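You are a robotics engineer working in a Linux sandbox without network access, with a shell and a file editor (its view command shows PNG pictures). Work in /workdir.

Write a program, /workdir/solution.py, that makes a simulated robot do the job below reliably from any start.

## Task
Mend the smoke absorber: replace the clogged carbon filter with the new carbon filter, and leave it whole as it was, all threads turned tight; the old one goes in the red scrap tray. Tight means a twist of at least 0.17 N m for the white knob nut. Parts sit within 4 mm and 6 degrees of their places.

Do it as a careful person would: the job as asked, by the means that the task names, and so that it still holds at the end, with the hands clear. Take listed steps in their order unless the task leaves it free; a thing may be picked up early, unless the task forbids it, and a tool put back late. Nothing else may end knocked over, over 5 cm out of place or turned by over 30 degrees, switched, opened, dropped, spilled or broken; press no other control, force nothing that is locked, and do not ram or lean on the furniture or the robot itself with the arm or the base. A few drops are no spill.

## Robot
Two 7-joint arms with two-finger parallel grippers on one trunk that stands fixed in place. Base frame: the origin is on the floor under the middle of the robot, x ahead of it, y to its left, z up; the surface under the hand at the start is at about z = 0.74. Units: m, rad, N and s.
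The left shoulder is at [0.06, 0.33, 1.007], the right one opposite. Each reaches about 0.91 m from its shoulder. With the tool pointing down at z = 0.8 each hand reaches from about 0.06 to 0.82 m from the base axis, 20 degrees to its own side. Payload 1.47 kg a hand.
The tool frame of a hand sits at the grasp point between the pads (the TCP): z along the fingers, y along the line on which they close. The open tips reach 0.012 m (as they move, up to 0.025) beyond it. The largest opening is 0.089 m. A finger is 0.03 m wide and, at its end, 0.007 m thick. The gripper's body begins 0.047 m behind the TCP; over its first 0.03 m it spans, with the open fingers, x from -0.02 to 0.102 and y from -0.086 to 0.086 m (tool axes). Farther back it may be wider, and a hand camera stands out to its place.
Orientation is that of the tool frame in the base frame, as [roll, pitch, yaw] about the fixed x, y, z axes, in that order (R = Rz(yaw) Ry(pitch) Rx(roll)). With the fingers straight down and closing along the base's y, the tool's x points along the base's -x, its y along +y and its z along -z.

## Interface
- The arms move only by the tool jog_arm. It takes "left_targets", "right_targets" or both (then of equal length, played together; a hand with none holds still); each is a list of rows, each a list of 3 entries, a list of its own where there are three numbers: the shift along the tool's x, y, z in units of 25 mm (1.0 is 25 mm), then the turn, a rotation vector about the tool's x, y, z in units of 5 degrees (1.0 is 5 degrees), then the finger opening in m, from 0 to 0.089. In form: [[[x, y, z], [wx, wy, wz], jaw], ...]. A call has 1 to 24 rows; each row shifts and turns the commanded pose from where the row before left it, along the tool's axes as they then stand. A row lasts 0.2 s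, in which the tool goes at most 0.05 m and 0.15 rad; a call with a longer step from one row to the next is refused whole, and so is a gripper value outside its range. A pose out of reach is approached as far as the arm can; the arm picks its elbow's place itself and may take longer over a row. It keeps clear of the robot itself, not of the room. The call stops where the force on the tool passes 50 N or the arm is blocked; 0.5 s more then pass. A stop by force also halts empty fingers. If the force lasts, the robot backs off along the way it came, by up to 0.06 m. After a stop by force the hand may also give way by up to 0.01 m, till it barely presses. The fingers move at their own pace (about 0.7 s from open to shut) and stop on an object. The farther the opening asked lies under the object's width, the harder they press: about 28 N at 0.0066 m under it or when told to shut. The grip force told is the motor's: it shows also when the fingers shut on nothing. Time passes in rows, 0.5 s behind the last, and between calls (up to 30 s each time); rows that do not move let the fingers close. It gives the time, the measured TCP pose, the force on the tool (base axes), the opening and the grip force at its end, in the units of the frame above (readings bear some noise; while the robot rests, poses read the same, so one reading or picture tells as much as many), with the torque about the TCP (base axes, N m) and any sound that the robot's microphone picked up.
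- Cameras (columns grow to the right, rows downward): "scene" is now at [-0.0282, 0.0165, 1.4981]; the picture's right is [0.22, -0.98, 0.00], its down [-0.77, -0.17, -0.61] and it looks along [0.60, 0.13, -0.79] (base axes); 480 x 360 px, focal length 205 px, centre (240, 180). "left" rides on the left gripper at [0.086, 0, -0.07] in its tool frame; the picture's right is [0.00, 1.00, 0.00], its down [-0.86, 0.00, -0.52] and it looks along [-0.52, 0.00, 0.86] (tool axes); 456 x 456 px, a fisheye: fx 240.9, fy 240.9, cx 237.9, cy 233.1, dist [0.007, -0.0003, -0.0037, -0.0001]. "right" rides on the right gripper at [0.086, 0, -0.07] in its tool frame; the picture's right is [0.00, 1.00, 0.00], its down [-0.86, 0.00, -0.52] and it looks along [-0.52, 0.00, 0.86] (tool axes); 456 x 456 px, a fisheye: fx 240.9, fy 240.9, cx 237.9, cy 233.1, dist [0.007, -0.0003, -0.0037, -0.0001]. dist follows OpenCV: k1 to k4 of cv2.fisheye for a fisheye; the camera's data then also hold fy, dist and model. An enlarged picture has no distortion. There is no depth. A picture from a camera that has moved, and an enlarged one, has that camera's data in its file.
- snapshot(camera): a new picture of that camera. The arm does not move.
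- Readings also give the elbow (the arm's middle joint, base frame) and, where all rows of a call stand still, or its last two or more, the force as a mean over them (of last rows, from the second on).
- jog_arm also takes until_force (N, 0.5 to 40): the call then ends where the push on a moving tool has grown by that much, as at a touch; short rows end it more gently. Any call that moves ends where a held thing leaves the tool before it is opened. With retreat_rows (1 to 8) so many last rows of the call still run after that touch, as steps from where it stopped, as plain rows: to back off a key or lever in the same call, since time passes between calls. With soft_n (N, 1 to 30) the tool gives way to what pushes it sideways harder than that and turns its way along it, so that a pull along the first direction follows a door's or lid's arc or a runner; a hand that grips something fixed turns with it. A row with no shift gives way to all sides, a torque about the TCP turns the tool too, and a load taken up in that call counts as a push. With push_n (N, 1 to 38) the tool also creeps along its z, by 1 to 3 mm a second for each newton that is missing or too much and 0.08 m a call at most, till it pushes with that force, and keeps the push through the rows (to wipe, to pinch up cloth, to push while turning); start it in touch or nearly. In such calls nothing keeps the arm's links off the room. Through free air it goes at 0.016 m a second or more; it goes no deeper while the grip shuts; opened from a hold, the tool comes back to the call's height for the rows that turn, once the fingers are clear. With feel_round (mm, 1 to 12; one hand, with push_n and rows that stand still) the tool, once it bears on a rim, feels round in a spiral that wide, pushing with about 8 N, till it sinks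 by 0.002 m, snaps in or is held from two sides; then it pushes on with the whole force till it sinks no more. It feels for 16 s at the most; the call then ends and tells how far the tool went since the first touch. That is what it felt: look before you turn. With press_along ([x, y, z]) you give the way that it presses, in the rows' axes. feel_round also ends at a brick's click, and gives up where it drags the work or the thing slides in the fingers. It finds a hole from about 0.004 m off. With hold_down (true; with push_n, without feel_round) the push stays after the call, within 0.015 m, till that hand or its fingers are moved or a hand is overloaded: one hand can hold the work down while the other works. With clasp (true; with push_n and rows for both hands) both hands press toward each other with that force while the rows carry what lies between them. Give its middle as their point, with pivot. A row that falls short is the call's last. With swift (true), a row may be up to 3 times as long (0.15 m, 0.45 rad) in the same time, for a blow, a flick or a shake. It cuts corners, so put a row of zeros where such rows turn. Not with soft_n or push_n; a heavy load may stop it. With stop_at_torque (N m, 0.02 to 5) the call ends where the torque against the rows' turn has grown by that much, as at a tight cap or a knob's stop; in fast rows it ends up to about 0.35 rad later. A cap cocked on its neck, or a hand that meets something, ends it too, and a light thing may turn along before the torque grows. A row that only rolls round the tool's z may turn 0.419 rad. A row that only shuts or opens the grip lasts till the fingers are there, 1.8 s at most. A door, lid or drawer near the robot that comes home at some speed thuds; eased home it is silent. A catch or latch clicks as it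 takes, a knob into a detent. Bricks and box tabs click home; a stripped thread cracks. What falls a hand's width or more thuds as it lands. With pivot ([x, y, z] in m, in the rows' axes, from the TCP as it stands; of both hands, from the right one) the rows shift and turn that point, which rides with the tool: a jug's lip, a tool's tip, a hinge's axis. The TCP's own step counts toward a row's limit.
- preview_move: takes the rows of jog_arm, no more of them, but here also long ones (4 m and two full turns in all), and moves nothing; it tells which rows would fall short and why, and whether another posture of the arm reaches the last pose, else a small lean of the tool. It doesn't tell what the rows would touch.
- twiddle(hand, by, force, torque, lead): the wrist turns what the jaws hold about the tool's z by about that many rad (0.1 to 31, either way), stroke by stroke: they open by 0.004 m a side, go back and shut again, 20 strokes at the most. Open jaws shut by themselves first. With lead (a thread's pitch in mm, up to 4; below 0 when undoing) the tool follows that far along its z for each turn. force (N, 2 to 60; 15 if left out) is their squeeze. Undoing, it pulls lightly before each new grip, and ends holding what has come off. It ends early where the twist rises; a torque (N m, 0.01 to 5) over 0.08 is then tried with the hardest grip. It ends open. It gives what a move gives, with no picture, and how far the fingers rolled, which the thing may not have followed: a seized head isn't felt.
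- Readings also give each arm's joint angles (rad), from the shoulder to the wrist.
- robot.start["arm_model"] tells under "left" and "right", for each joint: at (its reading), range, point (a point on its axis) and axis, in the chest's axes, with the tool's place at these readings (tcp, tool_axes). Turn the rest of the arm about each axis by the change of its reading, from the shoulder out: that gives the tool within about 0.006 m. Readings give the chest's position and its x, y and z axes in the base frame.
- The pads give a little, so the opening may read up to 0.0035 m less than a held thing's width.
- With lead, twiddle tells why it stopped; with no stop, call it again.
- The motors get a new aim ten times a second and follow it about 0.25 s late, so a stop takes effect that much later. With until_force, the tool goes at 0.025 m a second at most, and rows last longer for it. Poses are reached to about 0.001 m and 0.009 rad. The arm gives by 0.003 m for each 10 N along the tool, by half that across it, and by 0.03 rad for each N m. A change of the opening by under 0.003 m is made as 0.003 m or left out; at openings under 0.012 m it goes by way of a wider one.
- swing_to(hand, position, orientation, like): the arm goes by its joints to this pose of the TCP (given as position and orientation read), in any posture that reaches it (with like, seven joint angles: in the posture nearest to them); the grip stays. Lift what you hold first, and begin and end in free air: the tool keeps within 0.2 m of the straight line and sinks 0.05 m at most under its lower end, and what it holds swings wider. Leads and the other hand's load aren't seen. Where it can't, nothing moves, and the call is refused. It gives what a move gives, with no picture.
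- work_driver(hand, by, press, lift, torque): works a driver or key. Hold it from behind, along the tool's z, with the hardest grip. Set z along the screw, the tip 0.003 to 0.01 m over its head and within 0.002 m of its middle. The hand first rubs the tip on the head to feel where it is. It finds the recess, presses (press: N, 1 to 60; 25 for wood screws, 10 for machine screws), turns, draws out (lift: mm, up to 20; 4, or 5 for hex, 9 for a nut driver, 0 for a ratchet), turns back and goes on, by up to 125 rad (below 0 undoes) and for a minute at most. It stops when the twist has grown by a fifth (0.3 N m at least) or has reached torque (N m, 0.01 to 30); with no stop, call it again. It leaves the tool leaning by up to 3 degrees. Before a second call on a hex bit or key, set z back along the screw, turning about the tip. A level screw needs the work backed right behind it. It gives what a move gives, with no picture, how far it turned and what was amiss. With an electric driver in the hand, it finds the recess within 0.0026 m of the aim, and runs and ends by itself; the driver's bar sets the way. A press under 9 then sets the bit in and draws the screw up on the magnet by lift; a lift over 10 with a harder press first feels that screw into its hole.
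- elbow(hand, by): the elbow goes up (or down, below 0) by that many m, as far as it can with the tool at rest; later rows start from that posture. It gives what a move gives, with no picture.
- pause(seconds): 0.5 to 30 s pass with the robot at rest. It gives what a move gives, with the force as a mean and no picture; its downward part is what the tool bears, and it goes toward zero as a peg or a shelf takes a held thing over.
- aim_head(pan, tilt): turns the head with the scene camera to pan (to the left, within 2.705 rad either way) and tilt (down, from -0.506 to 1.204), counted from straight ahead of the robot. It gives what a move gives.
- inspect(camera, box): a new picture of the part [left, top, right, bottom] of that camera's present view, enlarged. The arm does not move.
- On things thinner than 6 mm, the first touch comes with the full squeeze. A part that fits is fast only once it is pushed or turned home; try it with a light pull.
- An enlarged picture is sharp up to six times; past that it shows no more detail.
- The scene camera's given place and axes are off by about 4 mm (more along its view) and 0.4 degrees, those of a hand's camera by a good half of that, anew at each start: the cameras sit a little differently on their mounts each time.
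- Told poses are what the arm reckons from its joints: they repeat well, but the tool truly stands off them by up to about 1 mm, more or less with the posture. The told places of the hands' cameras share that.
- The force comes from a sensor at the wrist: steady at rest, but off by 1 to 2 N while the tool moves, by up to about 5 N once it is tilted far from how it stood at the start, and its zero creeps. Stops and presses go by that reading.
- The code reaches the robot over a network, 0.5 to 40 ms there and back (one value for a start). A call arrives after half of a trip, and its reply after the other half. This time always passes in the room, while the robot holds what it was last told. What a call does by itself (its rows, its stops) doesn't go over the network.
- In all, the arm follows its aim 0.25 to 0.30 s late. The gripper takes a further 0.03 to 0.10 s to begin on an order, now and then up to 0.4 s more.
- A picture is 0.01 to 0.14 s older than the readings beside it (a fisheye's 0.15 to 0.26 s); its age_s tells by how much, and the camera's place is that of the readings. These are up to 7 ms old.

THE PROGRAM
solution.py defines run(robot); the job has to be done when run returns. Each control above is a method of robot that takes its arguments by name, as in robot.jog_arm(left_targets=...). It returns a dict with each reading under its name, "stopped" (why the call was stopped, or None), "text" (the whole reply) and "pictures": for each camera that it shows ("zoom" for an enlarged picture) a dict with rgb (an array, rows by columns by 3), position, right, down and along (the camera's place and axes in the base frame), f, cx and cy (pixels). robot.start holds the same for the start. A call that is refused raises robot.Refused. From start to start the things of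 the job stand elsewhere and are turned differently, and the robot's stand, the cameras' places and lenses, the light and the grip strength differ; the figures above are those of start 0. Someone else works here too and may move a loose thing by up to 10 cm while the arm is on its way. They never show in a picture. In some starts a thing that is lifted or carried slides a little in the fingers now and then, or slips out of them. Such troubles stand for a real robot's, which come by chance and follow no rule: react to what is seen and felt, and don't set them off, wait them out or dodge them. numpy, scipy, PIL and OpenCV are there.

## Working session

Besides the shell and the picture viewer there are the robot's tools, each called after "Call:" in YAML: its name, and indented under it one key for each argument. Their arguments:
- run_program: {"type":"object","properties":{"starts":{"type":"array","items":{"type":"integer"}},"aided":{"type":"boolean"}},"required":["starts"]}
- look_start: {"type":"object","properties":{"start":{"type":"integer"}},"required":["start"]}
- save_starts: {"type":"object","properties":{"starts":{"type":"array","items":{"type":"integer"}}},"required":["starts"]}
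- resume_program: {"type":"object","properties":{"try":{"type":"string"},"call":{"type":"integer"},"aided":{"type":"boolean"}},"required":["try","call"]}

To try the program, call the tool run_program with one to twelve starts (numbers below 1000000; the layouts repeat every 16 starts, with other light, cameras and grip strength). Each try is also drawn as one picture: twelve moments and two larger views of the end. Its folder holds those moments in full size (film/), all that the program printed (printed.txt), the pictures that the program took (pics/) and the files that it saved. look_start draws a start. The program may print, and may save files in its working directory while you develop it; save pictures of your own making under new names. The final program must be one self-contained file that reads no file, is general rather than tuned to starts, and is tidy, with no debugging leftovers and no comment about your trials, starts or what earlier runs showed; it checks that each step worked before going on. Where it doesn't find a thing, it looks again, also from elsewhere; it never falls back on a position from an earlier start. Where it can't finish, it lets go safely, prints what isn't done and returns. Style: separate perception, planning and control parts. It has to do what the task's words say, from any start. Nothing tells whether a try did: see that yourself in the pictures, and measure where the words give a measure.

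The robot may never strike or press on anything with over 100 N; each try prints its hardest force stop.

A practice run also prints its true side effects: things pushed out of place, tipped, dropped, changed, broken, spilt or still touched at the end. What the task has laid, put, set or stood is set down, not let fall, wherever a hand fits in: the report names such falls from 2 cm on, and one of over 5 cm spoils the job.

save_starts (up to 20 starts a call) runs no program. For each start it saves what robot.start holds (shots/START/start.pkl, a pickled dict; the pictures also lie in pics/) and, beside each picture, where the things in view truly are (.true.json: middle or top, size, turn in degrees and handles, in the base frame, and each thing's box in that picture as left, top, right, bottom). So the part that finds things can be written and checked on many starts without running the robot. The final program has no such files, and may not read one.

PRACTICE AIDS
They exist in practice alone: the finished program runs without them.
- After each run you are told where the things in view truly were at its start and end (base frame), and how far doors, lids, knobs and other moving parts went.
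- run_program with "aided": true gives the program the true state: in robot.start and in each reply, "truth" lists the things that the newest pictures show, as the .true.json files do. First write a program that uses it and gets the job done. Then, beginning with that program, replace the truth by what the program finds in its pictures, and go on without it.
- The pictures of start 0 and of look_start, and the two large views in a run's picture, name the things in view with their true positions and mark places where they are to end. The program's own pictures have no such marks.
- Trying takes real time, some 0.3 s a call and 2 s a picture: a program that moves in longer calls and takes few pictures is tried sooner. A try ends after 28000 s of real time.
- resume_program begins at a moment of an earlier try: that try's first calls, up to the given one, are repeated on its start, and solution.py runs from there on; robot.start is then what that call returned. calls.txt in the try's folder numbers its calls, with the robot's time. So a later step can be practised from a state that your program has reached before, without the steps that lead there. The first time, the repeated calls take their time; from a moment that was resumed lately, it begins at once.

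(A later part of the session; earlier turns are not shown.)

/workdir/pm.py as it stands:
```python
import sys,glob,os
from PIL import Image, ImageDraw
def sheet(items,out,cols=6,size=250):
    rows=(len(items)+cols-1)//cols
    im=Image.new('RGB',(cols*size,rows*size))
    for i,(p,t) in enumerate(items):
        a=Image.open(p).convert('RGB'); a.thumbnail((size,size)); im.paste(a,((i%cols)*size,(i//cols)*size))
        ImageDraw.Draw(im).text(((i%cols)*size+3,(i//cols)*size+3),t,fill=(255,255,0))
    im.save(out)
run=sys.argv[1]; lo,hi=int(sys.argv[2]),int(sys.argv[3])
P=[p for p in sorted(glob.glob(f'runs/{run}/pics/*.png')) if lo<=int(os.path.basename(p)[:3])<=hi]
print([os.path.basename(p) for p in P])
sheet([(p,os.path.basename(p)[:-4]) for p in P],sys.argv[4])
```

View /workdir/m.png

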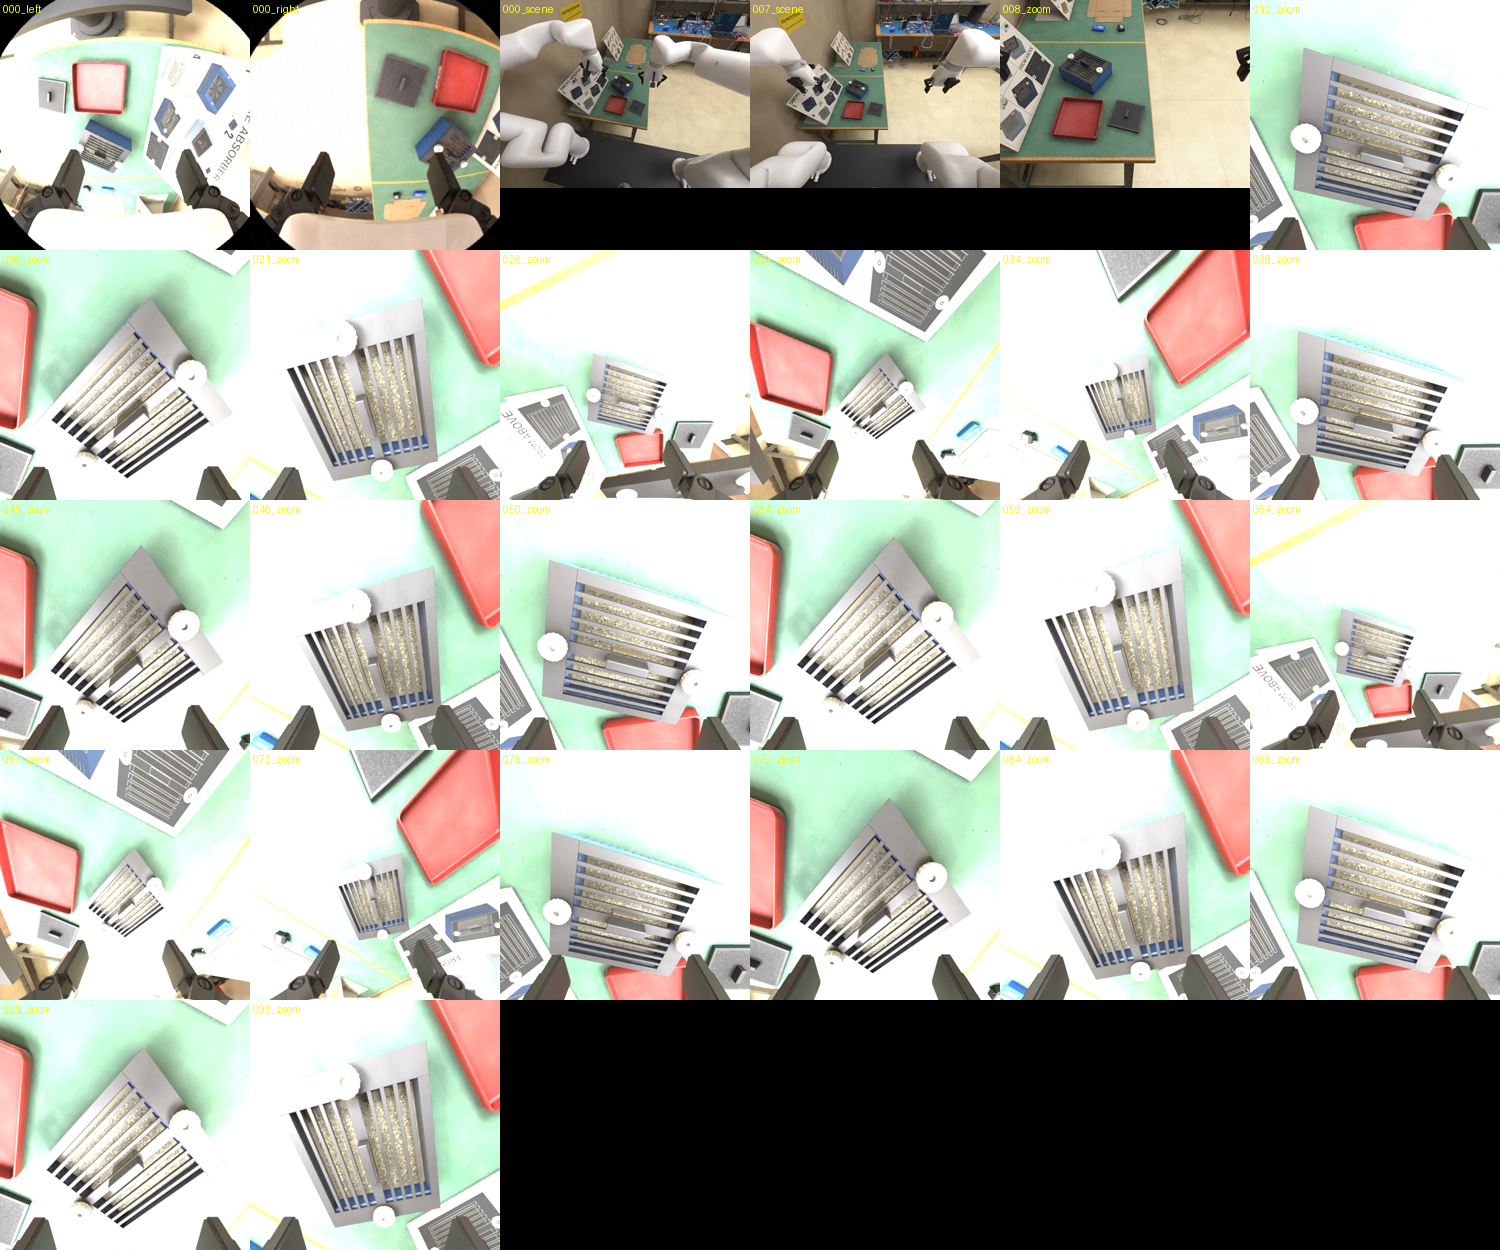

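```bash
cd /workdir && cat src/b_perception.py
```

```text
# ======================================================================================
# Perception
# ======================================================================================

MAT_TINT = np.array([-0.27, -0.16])   # log(red / green), log(blue / green) of the mat against grey

LANDINGS = BENCH + np.linspace(0.0, NUT_SEAT, 5)   # heights at which a fallen thing is looked for

MAP_CENTRE, MAP_CELLS, MAP_STEP = np.array([0.65, 0.0]), 120, 0.005

# How far a fitted pose may leave its guess: shifts and turns along the thing's own axes.
RESTING = np.array([0.02, 0.02, 0.0007, 0.001, 0.001, 0.2])
ANYHOW = np.array([0.02, 0.02, 0.02, 0.3, 0.3, 0.3])
MOUNT_ERROR = np.array([0.0025, 0.0025, 0.003, 0.004, 0.004, 0.004])


def ramp(value, low, high):
    return np.clip((value - low) / (high - low), 0.0, 1.0)


def colour_classes(rgb):
    """Each pixel's share in the colour classes, with the green mat as the white balance."""
    level = np.log(cv2.GaussianBlur(rgb, (0, 0), 1.2) + 8)
    red, blue, light = level[..., 0] - level[..., 1], level[..., 2] - level[..., 1], level.mean(-1)
    mat = (abs(red + blue - MAT_TINT.sum()) < 0.16) & (abs(red - blue) < 0.35)   # in warm or cold light
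    usual = [np.median(c[mat]) for c in (red, blue, light)] if mat.mean() > 0.05 else (-0.23, -0.20, 0.0)
    red, blue = red - float(usual[0] - MAT_TINT[0]), blue - float(usual[1] - MAT_TINT[1])
    light = light - float(max(usual[2], np.percentile(light, 98) - 0.7))
    glare = ramp(np.exp(level.min(-1)), 180, 215)   # overexposed white has lost the light's tint
    classes = {"green": ramp(-red, 0.07, 0.17) * ramp(-blue, -0.02, 0.06),
               "blue": ramp(blue, 0.10, 0.22) * (1 - glare),
               "red": ramp(red, 0.25, 0.4) * ramp(blue, -0.45, -0.3)}
    plain = (1 - np.maximum(classes["green"], classes["blue"])) * ramp(-red, -0.35, -0.2)
    classes["white"] = plain * ramp(light, 0.15, 0.35)
    classes["grey"] = plain - classes["white"]
    classes["casing"] = classes["grey"] + classes["blue"]
    classes["tan"] = plain * ramp(-blue, 0.06, 0.14)
    classes["dark"] = classes["grey"] * (1 - classes["tan"])
    classes["light"] = light
    return classes


class View:
    """An enlarged picture with its camera; mount corrects the camera's told place."""

    def __init__(self, picture, mount=None):
        axes = np.column_stack([picture[key] for key in ("right", "down", "along")])
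        self.camera = offset(picture["position"], Rotation.from_matrix(axes).as_rotvec())
        self.is_calibrated = mount is not None
        if self.is_calibrated:
            self.camera = self.camera @ mount
        self.focal = picture["f"]
        self.middle = np.array([picture["cx"], picture["cy"]]) - 0.5
        self.rgb = picture["rgb"].astype(np.float32)
        self.classes = colour_classes(self.rgb)
        self.seen = np.ones(self.rgb.shape[:2], np.float32)

    @property
    def eye(self):
        return self.camera[:3, 3]

    def project(self, points):
        local = (points - self.eye) @ self.camera[:3, :3]
        return self.middle + self.focal * local[..., :2] / np.maximum(local[..., 2:], 1e-3)

    def scale(self, points):
        """Pixels to the metre at these points."""
        return self.focal / ((points - self.eye) @ self.camera[:3, 2])

    def cast(self, points, height):
        """Where the lines of sight through the points meet a level plane."""
        rays = points - self.eye
        return self.eye + rays * (height - self.eye[2]) / rays[..., 2:]

    def hide(self, corners):
        """Leaves out the part of the picture that a convex body covers."""
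        pixels = np.clip(self.project(corners), -1e4, 1e4)
        cv2.fillConvexPoly(self.seen, cv2.convexHull(pixels.round().astype(np.int32)), 0.0)

    @staticmethod
    def sample(image, pixels):
        return cv2.remap(image, pixels.astype(np.float32), None, cv2.INTER_LINEAR, borderValue=0)

    def from_above(self, centre, height, cells, step):
        """The pixels of a square grid of points in a level plane; rows go along y."""
        axis = np.arange(-cells, cells + 1) * step
        x, y = np.meshgrid(centre[0] + axis, centre[1] + axis)
        return self.project(np.dstack([x, y, np.full_like(x, height)]))


def paint(grid, points, origin, step, value):
    """Fills the convex hull of the points in a grid whose first cell lies at origin."""
    corners = ((points[:, :2] - origin) / step * 16).round().astype(np.int32)
    cv2.fillConvexPoly(grid, cv2.convexHull(corners), value, shift=4)


def templates(view, shape, pose, cells, step):
    """Weights for each colour class, and for a band around the thing, as seen in the plane of its top."""
    labels = np.zeros((2 * cells + 1, 2 * cells + 1), np.uint8)
    for number, solid in enumerate(shape.layers, 1):
        flat = view.cast(place(pose, solid.corners), pose[2, 3] + shape.top)
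        paint(labels, flat, pose[:2, 3] - cells * step, step, number)
    outside = cv2.distanceTransform((labels == 0).astype(np.uint8), cv2.DIST_L2, 3) * step
    band = (outside > 0) & (outside <= max(min(0.015, shape.radius / 2), 1.5 * step))
    parts = {solid.colour: labels == number for number, solid in enumerate(shape.layers, 1) if solid.colour}
    area = sum(part.sum() for part in parts.values())
    return {colour: np.float32(part / area) for colour, part in parts.items()}, np.float32(band / band.sum())


def match(view, shape, guess, radius, step, turns):
    """Scores from -1 to 1 for upright poses on a grid around the guess: [turn, row, column]."""
    centre, top = guess[:3, 3], guess[2, 3] + shape.top
    walls = np.linalg.norm(view.cast(centre, top)[:2] - centre[:2])
    cells = int((shape.radius + walls + 0.016) / step) + 2
    pixels = view.from_above(centre, top, cells + int(radius / step), step)
    seen = view.sample(view.seen, pixels)
    colours = {solid.colour for solid in (*shape.layers, shape.outline) if solid.colour}
    shares = {colour: view.sample(view.classes[colour], pixels) for colour in colours}
    if shape is NUT:   # what is white over a wide stretch is floor or paper
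        wide = np.ones((int(0.03 / step),) * 2)
        shares["white"] = cv2.morphologyEx(np.maximum(shares["white"], 1 - seen), cv2.MORPH_TOPHAT, wide)
    clear = 0.4 * view.sample(view.classes["green"], pixels) + 0.6 * (1 - 2 * shares[shape.outline.colour])

    def mean(*pairs):
        total = sum(cv2.matchTemplate(image * seen, weight, cv2.TM_CCORR) for image, weight in pairs)
        return total / np.maximum(cv2.matchTemplate(seen, sum(weight for _, weight in pairs), cv2.TM_CCORR), 0.25)

    scores = []
    for turn in turns:
        parts, band = templates(view, shape, frame(centre, yaw_of(guess) + turn), cells, step)
        scores.append(mean(*((shares[colour], part) for colour, part in parts.items())) + (mean((clear, band)) - 1) / 2)
    return np.array(scores)


def search(views, shape, guess, radius, tries=1, may_lie=None):
    """The upright poses within radius of the guess that suit the pictures best, as (score, pose).

    The thing may be hidden in all but two of the views; may_lie tells at which points it can be at all.
    """
    def scores_for(*arguments):
        return np.sort([match(view, shape, *arguments) for view in views], axis=0)[-2:].mean(0)

    def best(scores, around, step, turns):
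        turn, row, column = np.unravel_index(scores.argmax(), scores.shape)
        shift = (np.array([column, row]) - scores.shape[1] // 2) * step
        return scores.max(), frame(around[:3, 3] + [*shift, 0.0], yaw_of(around) + turns[turn])

    step = shape.radius / 18 if shape.symmetry else shape.radius / 5
    turns = np.arange(-shape.symmetry / 2, shape.symmetry / 2, np.radians(7.5)) if shape.symmetry else [0.0]
    small_turns = np.radians(np.arange(-8, 9, 2)) if shape.symmetry else [0.0]
    scores = scores_for(guess, radius, step, turns)
    rows, columns = np.indices(scores.shape[1:]) - len(scores[0]) // 2
    if may_lie:
        scores[:, ~may_lie(guess[:3, 3] + step * np.dstack([columns, rows, 0 * rows]))] = -1
    found = []
    for _ in range(tries):
        _, pose = best(scores, guess, step, turns)
        for fine in (step, step / 3):
            score, pose = best(scores_for(pose, 6 * fine, fine, small_turns), pose, fine, small_turns)
        found.append((score, pose))
        peak = scores.max(0).argmax()
        scores[:, np.hypot(rows - rows.flat[peak], columns - columns.flat[peak]) * step < shape.radius + 0.02] = -1
    return sorted(found, key=lambda hit: -hit[0])


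def nut_rims(eye):
    """Points on those rims of a nut that show from eye, and the way along them; all in the nut's frame."""
    rims = ((NUT_RADIUS, NUT.top, 32), (NUT_BORE, NUT.top, 16), (NUT_RADIUS + 0.0003, HUB_HEIGHT, 32),
            (NUT_HUB, 0.0, 20), (NUT_BORE, 0.0, 16))
    points = np.vstack([circle(*rim) for rim in rims])
    rays = points + np.geomspace(0.002, 0.016, 7)[:, None, None] * eye / np.linalg.norm(eye)
    radii, heights = np.linalg.norm(rays[..., :2], axis=-1), rays[..., 2]
    within = (radii < np.where(heights < HUB_HEIGHT, NUT_HUB, NUT_RADIUS)) & (heights > 0) & (heights < NUT.top)
    points = points[~within.any(0)]
    return points, np.cross((0, 0, 1), points)


def outline_points(view, shape, pose, with_top=False):
    """Points on a thing's outline in its own frame, and the outward normals there in the picture."""
    if shape is NUT:
        points, along = nut_rims((view.eye - pose[:3, 3]) @ pose[:3, :3])
    else:
        corners = shape.outline.corners
        order = cv2.convexHull(view.project(place(pose, corners)).astype(np.float32), clockwise=True,
                               returnPoints=False)[:, 0]
        edges = set(zip(order, np.roll(order, -1)))
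        if with_top:
            edges |= {(a, b) for a, b in ((1, 3), (3, 7), (7, 5), (5, 1)) if (b, a) not in edges}
        points, along = [], []
        for start, end in corners[np.array(sorted(edges))]:
            length = np.linalg.norm(end - start)
            spacing, ends = (0.0007, 0.0003) if shape is STUD else (0.005, 0.009)
            for part in np.arange(ends, length - 0.9 * ends, spacing) / length:
                points.append(start + part * (end - start))
                along.append(end - start)
        points, along = np.array(points), np.array(along)
    way = view.project(place(pose, points + 1e-3 * along)) - view.project(place(pose, points))
    way /= np.linalg.norm(way, axis=1, keepdims=True) + 1e-12
    return points, np.column_stack([-way[:, 1], way[:, 0]])


def find_edges(view, shape, pose, reach):
    """Looks across the outline, up to reach either way, for the step from the thing to what is behind.

    Gives the points in view, the normals, the pixels found, and which of them are clear steps.
    """
    points, normals = outline_points(view, shape, pose)
    world = place(pose, points)
    pixels, scale = view.project(world), view.scale(world)
    flank = 5
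    span = int(np.clip(reach * np.median(scale), 2, 80)) + flank
    across = np.arange(-span, span + 1)
    lines = pixels[:, None] + across[:, None] * normals[:, None]
    tangents = np.column_stack([normals[:, 1], -normals[:, 0]])[:, None]

    def profile(image):
        return np.mean([view.sample(image, lines + side * tangents) for side in (-3, -1.5, 0, 1.5, 3)], 0)

    def drop(colour):
        sums = np.cumsum(profile(view.classes[colour]), 1)
        return (2 * sums[:, flank:-flank] - sums[:, :-2 * flank] - sums[:, 2 * flank:]) / flank

    visible = profile(view.seen)[:, span - flank:span + flank + 1].min(1) > 0.99
    if shape in (NUT, STUD):
        step = abs(drop("light")) if shape is NUT else drop("light")
    else:
        step = drop(shape.outline.colour) + 0.6 * np.maximum(-drop("light"), 0)
    step[profile(view.seen)[:, flank:-flank] < 0.99] = 0
    rows = np.arange(len(points))
    rough = (step * (1 - 0.3 * (across[flank:-flank] / span) ** 2)).argmax(1)
    clear = step[rows, rough] > (0.12 if shape in (NUT, STUD) else 0.4)
    contrast = np.linalg.norm(np.diff(profile(view.rgb), axis=1), axis=2) ** 2
    near = (rough + flank)[:, None] + np.arange(-3, 4)
    weights = contrast[rows[:, None], near] + 1e-6
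    found = pixels + ((weights * (across[near] + 0.5)).sum(1) / weights.sum(1))[:, None] * normals
    return points[visible], normals[visible], found[visible], clear[visible]


@dataclass
class Fit:
    pose: np.ndarray
    mount: np.ndarray = None   # further correction of the camera's place
    support: float = 0.0       # share of the visible outline that lies on edges, in the two best pictures
    count: int = 0             # of such points

    @property
    def is_good(self):
        return self.support > 0.5 and self.count >= 10


def fit_outline(views, shape, guess, freedom, reach):
    """Moves a thing's model, and the camera's mount if that is unknown, until the outline lies on the edges seen."""
    spread = np.concatenate([freedom, MOUNT_ERROR * (not views[0].is_calibrated)])
    cameras = [view.camera for view in views]
    foot = shape.top * {NUT: -1.0, STUD: 0.2}.get(shape, 0.999)
    change = np.zeros(12)

    def unpack(values):
        values = values * spread
        mount = offset(values[6:9], values[9:])
        for view, camera in zip(views, cameras):
            view.camera = camera @ mount
        return guess @ offset(values[:3], values[3:6]), mount

    def misses(values):
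        pose, _ = unpack(values)
        for view, (points, normals, pixels, _) in zip(views, edges):
            world = place(pose, points)
            yield ((view.project(world) - pixels) * normals).sum(1) / view.scale(world)

    for width in np.geomspace(reach, 0.001, 3 + int(reach > 0.005) * 3):
        edges = [find_edges(view, shape, unpack(change)[0], width) for view in views]
        # the edges at a thing's foot are blurred by its shadow
        trust = np.concatenate([clear * np.where(points[:, 2] > foot, 1.0, 0.02) for points, _, _, clear in edges])
        for tolerance in (width / 2, width / 4, width / 6):
            miss, *varied = (np.concatenate(list(misses(change + step))) for step in 1e-3 * np.eye(13, 12, -1))
            slopes = (np.array(varied) - miss).T / 1e-3
            weights = trust / (1 + (miss / tolerance) ** 2) / (0.0006 + width / 2) ** 2
            change = change - np.linalg.solve(slopes.T * weights @ slopes + np.eye(12),
                                              slopes.T @ (weights * miss) + change)
    pose, mount = unpack(change)
    close = np.maximum(0.0005 + shape.radius / 200, 1.0 / views[0].scale(pose[:3, 3]))
    hits = [(clear & (abs(miss) < close))[points[:, 2] > foot]
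            for miss, (points, _, _, clear) in zip(misses(change), edges)]
    hits = np.concatenate(sorted(hits, key=np.sum)[-2:])
    for view, camera in zip(views, cameras):
        view.camera = camera
    return Fit(pose, mount, hits.sum() / max(hits.size, 1), hits.sum())


def along_tab(view, pose):
    """A filter's pose, turned so that x lies along its tab."""
    def evidence(candidate):
        total = 0.0
        for side, height in product((-0.005, 0.005), (FILTER.top, FILTER.height)):
            x, y = np.meshgrid(np.linspace(-0.016, 0.016, 17), side + np.linspace(-0.0025, 0.0025, 7))
            strip = view.sample(view.classes["light"],
                                view.project(place(candidate, np.dstack([x, y, np.full_like(x, height)]))))
            total += abs(np.percentile(strip[2:] - strip[:-2], (30, 70), axis=1)).min(0).max()
        return total

    return max((pose, pose @ frame(yaw=np.pi / 2)), key=evidence)


def oriented(view, shape, pose):
    return along_tab(view, pose) if shape in (FILTER, CLOGGED_FILTER) else pose


def upright_fit(view, shape, guess, reach):
    freedom = RESTING * (1, 1, 1, 1, 1, shape.symmetry > 0)
    fit = fit_outline([view], shape, guess, freedom, reach)
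    fit.pose = frame((*fit.pose[:2, 3], guess[2, 3]), yaw_of(fit.pose))
    return fit


def find_on_bench(view, shape):
    """The pose of a thing in a picture of the whole bench, or None."""
    def is_on_bench(points):
        return view.sample(bench_in(view), view.project(points)) > 0.5

    score, pose = search([view], shape, frame((*MAP_CENTRE, BENCH)), 0.45, 3, is_on_bench)[0]
    if score < 0.58:
        return None
    return along_tab(view, upright_fit(view, shape, pose, 0.004).pose) if shape is FILTER else pose


def find_upright(view, shape, guess, radius):
    """The pose of a thing that stands at the guess's height and within radius of it, or None."""
    for score, pose in search([view], shape, guess, radius, 3):
        fit = upright_fit(view, shape, pose, 0.002 if shape is NUT else 0.004)
        if fit.is_good and score + fit.support > 1.1:
            return oriented(view, shape, fit.pose)
    return None


def sightings(views, shape, centre, radius, heights, may_lie):
    """The likeliest places of a thing within radius of centre, with its foot at any of these heights."""
    hits = [hit for height in heights for hit in search(views, shape, frame((*centre[:2], height)), radius, 3, may_lie)]
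    poses = []
    for score, pose in sorted(hits, key=lambda hit: -hit[0]):
        if score > 0.2 and may_lie(pose[:3, 3]) and all(apart(pose, other) > shape.radius for other in poses):
            poses.append(pose)
    return poses


def attitudes(shape):
    """Turns, about its middle, from which to fit a thing that may lie any way up."""
    tilts = {0.0: 1, 0.8: 8, 1.57: 12, 2.3: 8, np.pi: 1} if shape is NUT else {0.0: 1, 0.3: 8}
    middle = frame((0, 0, shape.top / 2))
    return [middle @ offset(turn=turn) @ np.linalg.inv(middle)
            for tilt, count in tilts.items() for turn in circle(tilt, 0.0, count)]


def find_fallen(views, shape, middle, may_lie):
    """The pose of a thing that lies anyhow with its middle about there, or None."""
    heights = np.unique(np.maximum(middle[2] - shape.top / 2 + np.linspace(-0.016, 0.016, 9), BENCH - 0.004))
    for guess in sightings(views, shape, middle, shape.radius, heights, may_lie)[:1]:
        guesses, fits = guess @ np.array(attitudes(shape)), []
        for reach in (0.003 + shape.radius / 10, 0.001 + shape.radius / 20):
            fits += [fit_outline(views, shape, guess, ANYHOW, reach) for guess in guesses]
            fits.sort(key=lambda fit: -fit.support * fit.count)
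            guesses = [fit.pose for fit in fits[:3]]
        if fits[0].is_good and may_lie(fits[0].pose[:3, 3]):
            return oriented(views[-1], shape, fits[0].pose)
    return None


def find_held(view, shape, guess):
    """The pose of a thing in the fingers, where it may have slid and tipped from the guess."""
    points, normals = outline_points(view, shape, guess, with_top=True)
    flank = 0.0005 * view.scale(guess[:3, 3]) + 0.5
    image = cv2.GaussianBlur(np.log(view.rgb + 8), (0, 0), flank / 2)
    pivot = frame((0, 0, (shape.shoulder + shape.height) / 2))
    best = np.zeros(4)   # shifts along x, y and z, and the turn about y
    for span, counts in (((0.012, 0.0, 0.012, 0.16), (33, 1, 33, 9)), ((0.001, 0.001, 0.001, 0.02), (7, 7, 7, 5))):
        slides = best + np.array(list(product(*map(np.linspace, np.negative(span), span, counts))))
        poses = frame(slides[:, :3])
        poses[:, :3, :3] = Rotation.from_rotvec(np.outer(slides[:, 3], (0, 1, 0))).as_matrix()
        poses = guess @ pivot @ poses @ np.linalg.inv(pivot)
        pixels = view.project(place(poses, points))
        steps = view.sample(image, pixels + flank * normals) - view.sample(image, pixels - flank * normals)
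        seen = view.sample(view.seen, pixels)
        contrast = (np.tanh(np.linalg.norm(steps, axis=2) / 0.4) * seen).sum(1) / (seen.sum(1) + 1)
        index = (contrast - 12 * np.linalg.norm(slides * (1, 1, 1, 0.05), axis=1)).argmax()
        best = slides[index]
    return poses[index]


def bench_in(view):
    """The part of a picture that the bench top takes: the hull of its green mat."""
    mat = cv2.morphologyEx((view.classes["green"] > 0.6).astype(np.uint8), cv2.MORPH_OPEN, np.ones((5, 5)))
    _, labels, stats, _ = cv2.connectedComponentsWithStats(mat)
    areas = stats[1:, cv2.CC_STAT_AREA]
    bench = np.zeros(mat.shape, np.float32)
    if areas.size:
        large = np.isin(labels, 1 + np.flatnonzero(areas > 0.05 * areas.max()))
        cv2.fillConvexPoly(bench, cv2.convexHull(cv2.findNonZero(large.astype(np.uint8))), 1.0)
    return bench


def bench_map(view, things):
    """Grids over the bench: where a thing may be laid, and where other things stand."""
    pixels = view.from_above(MAP_CENTRE, BENCH, MAP_CELLS, MAP_STEP)
    bench = view.sample(bench_in(view), pixels) > 0.5
    known = np.zeros(bench.shape, np.uint8)
    for thing in things:
        cover = np.vstack([thing.shape.outline.corners, circle(thing.shape.radius * 0.75, thing.shape.height, 8)])
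        paint(known, view.cast(place(thing.pose, cover), BENCH), MAP_CENTRE - MAP_CELLS * MAP_STEP, MAP_STEP, 1)
    known = cv2.dilate(known, np.ones((3, 3))) > 0
    strange = bench & ~known & (view.sample(view.classes["green"], pixels) < 0.4)
    strange = cv2.morphologyEx(strange.astype(np.uint8), cv2.MORPH_OPEN, np.ones((5, 5)))
    clutter = np.zeros_like(strange)
    for contour in cv2.findContours(strange, cv2.RETR_EXTERNAL, cv2.CHAIN_APPROX_SIMPLE)[0]:
        cv2.fillConvexPoly(clutter, cv2.convexHull(contour), 1)
    return bench & (clutter == 0), clutter > 0
```

```bash
cd /workdir && python pm.py 048_start7019 285 470 m.png | cut -c1-200
```

```text
['287_zoom.png', '290_zoom.png', '299_zoom.png', '304_zoom.png', '313_zoom.png', '316_zoom.png', '319_zoom.png', '324_zoom.png', '329_zoom.png', '332_zoom.png', '336_zoom.png', '339_zoom.png', '346_zo
```

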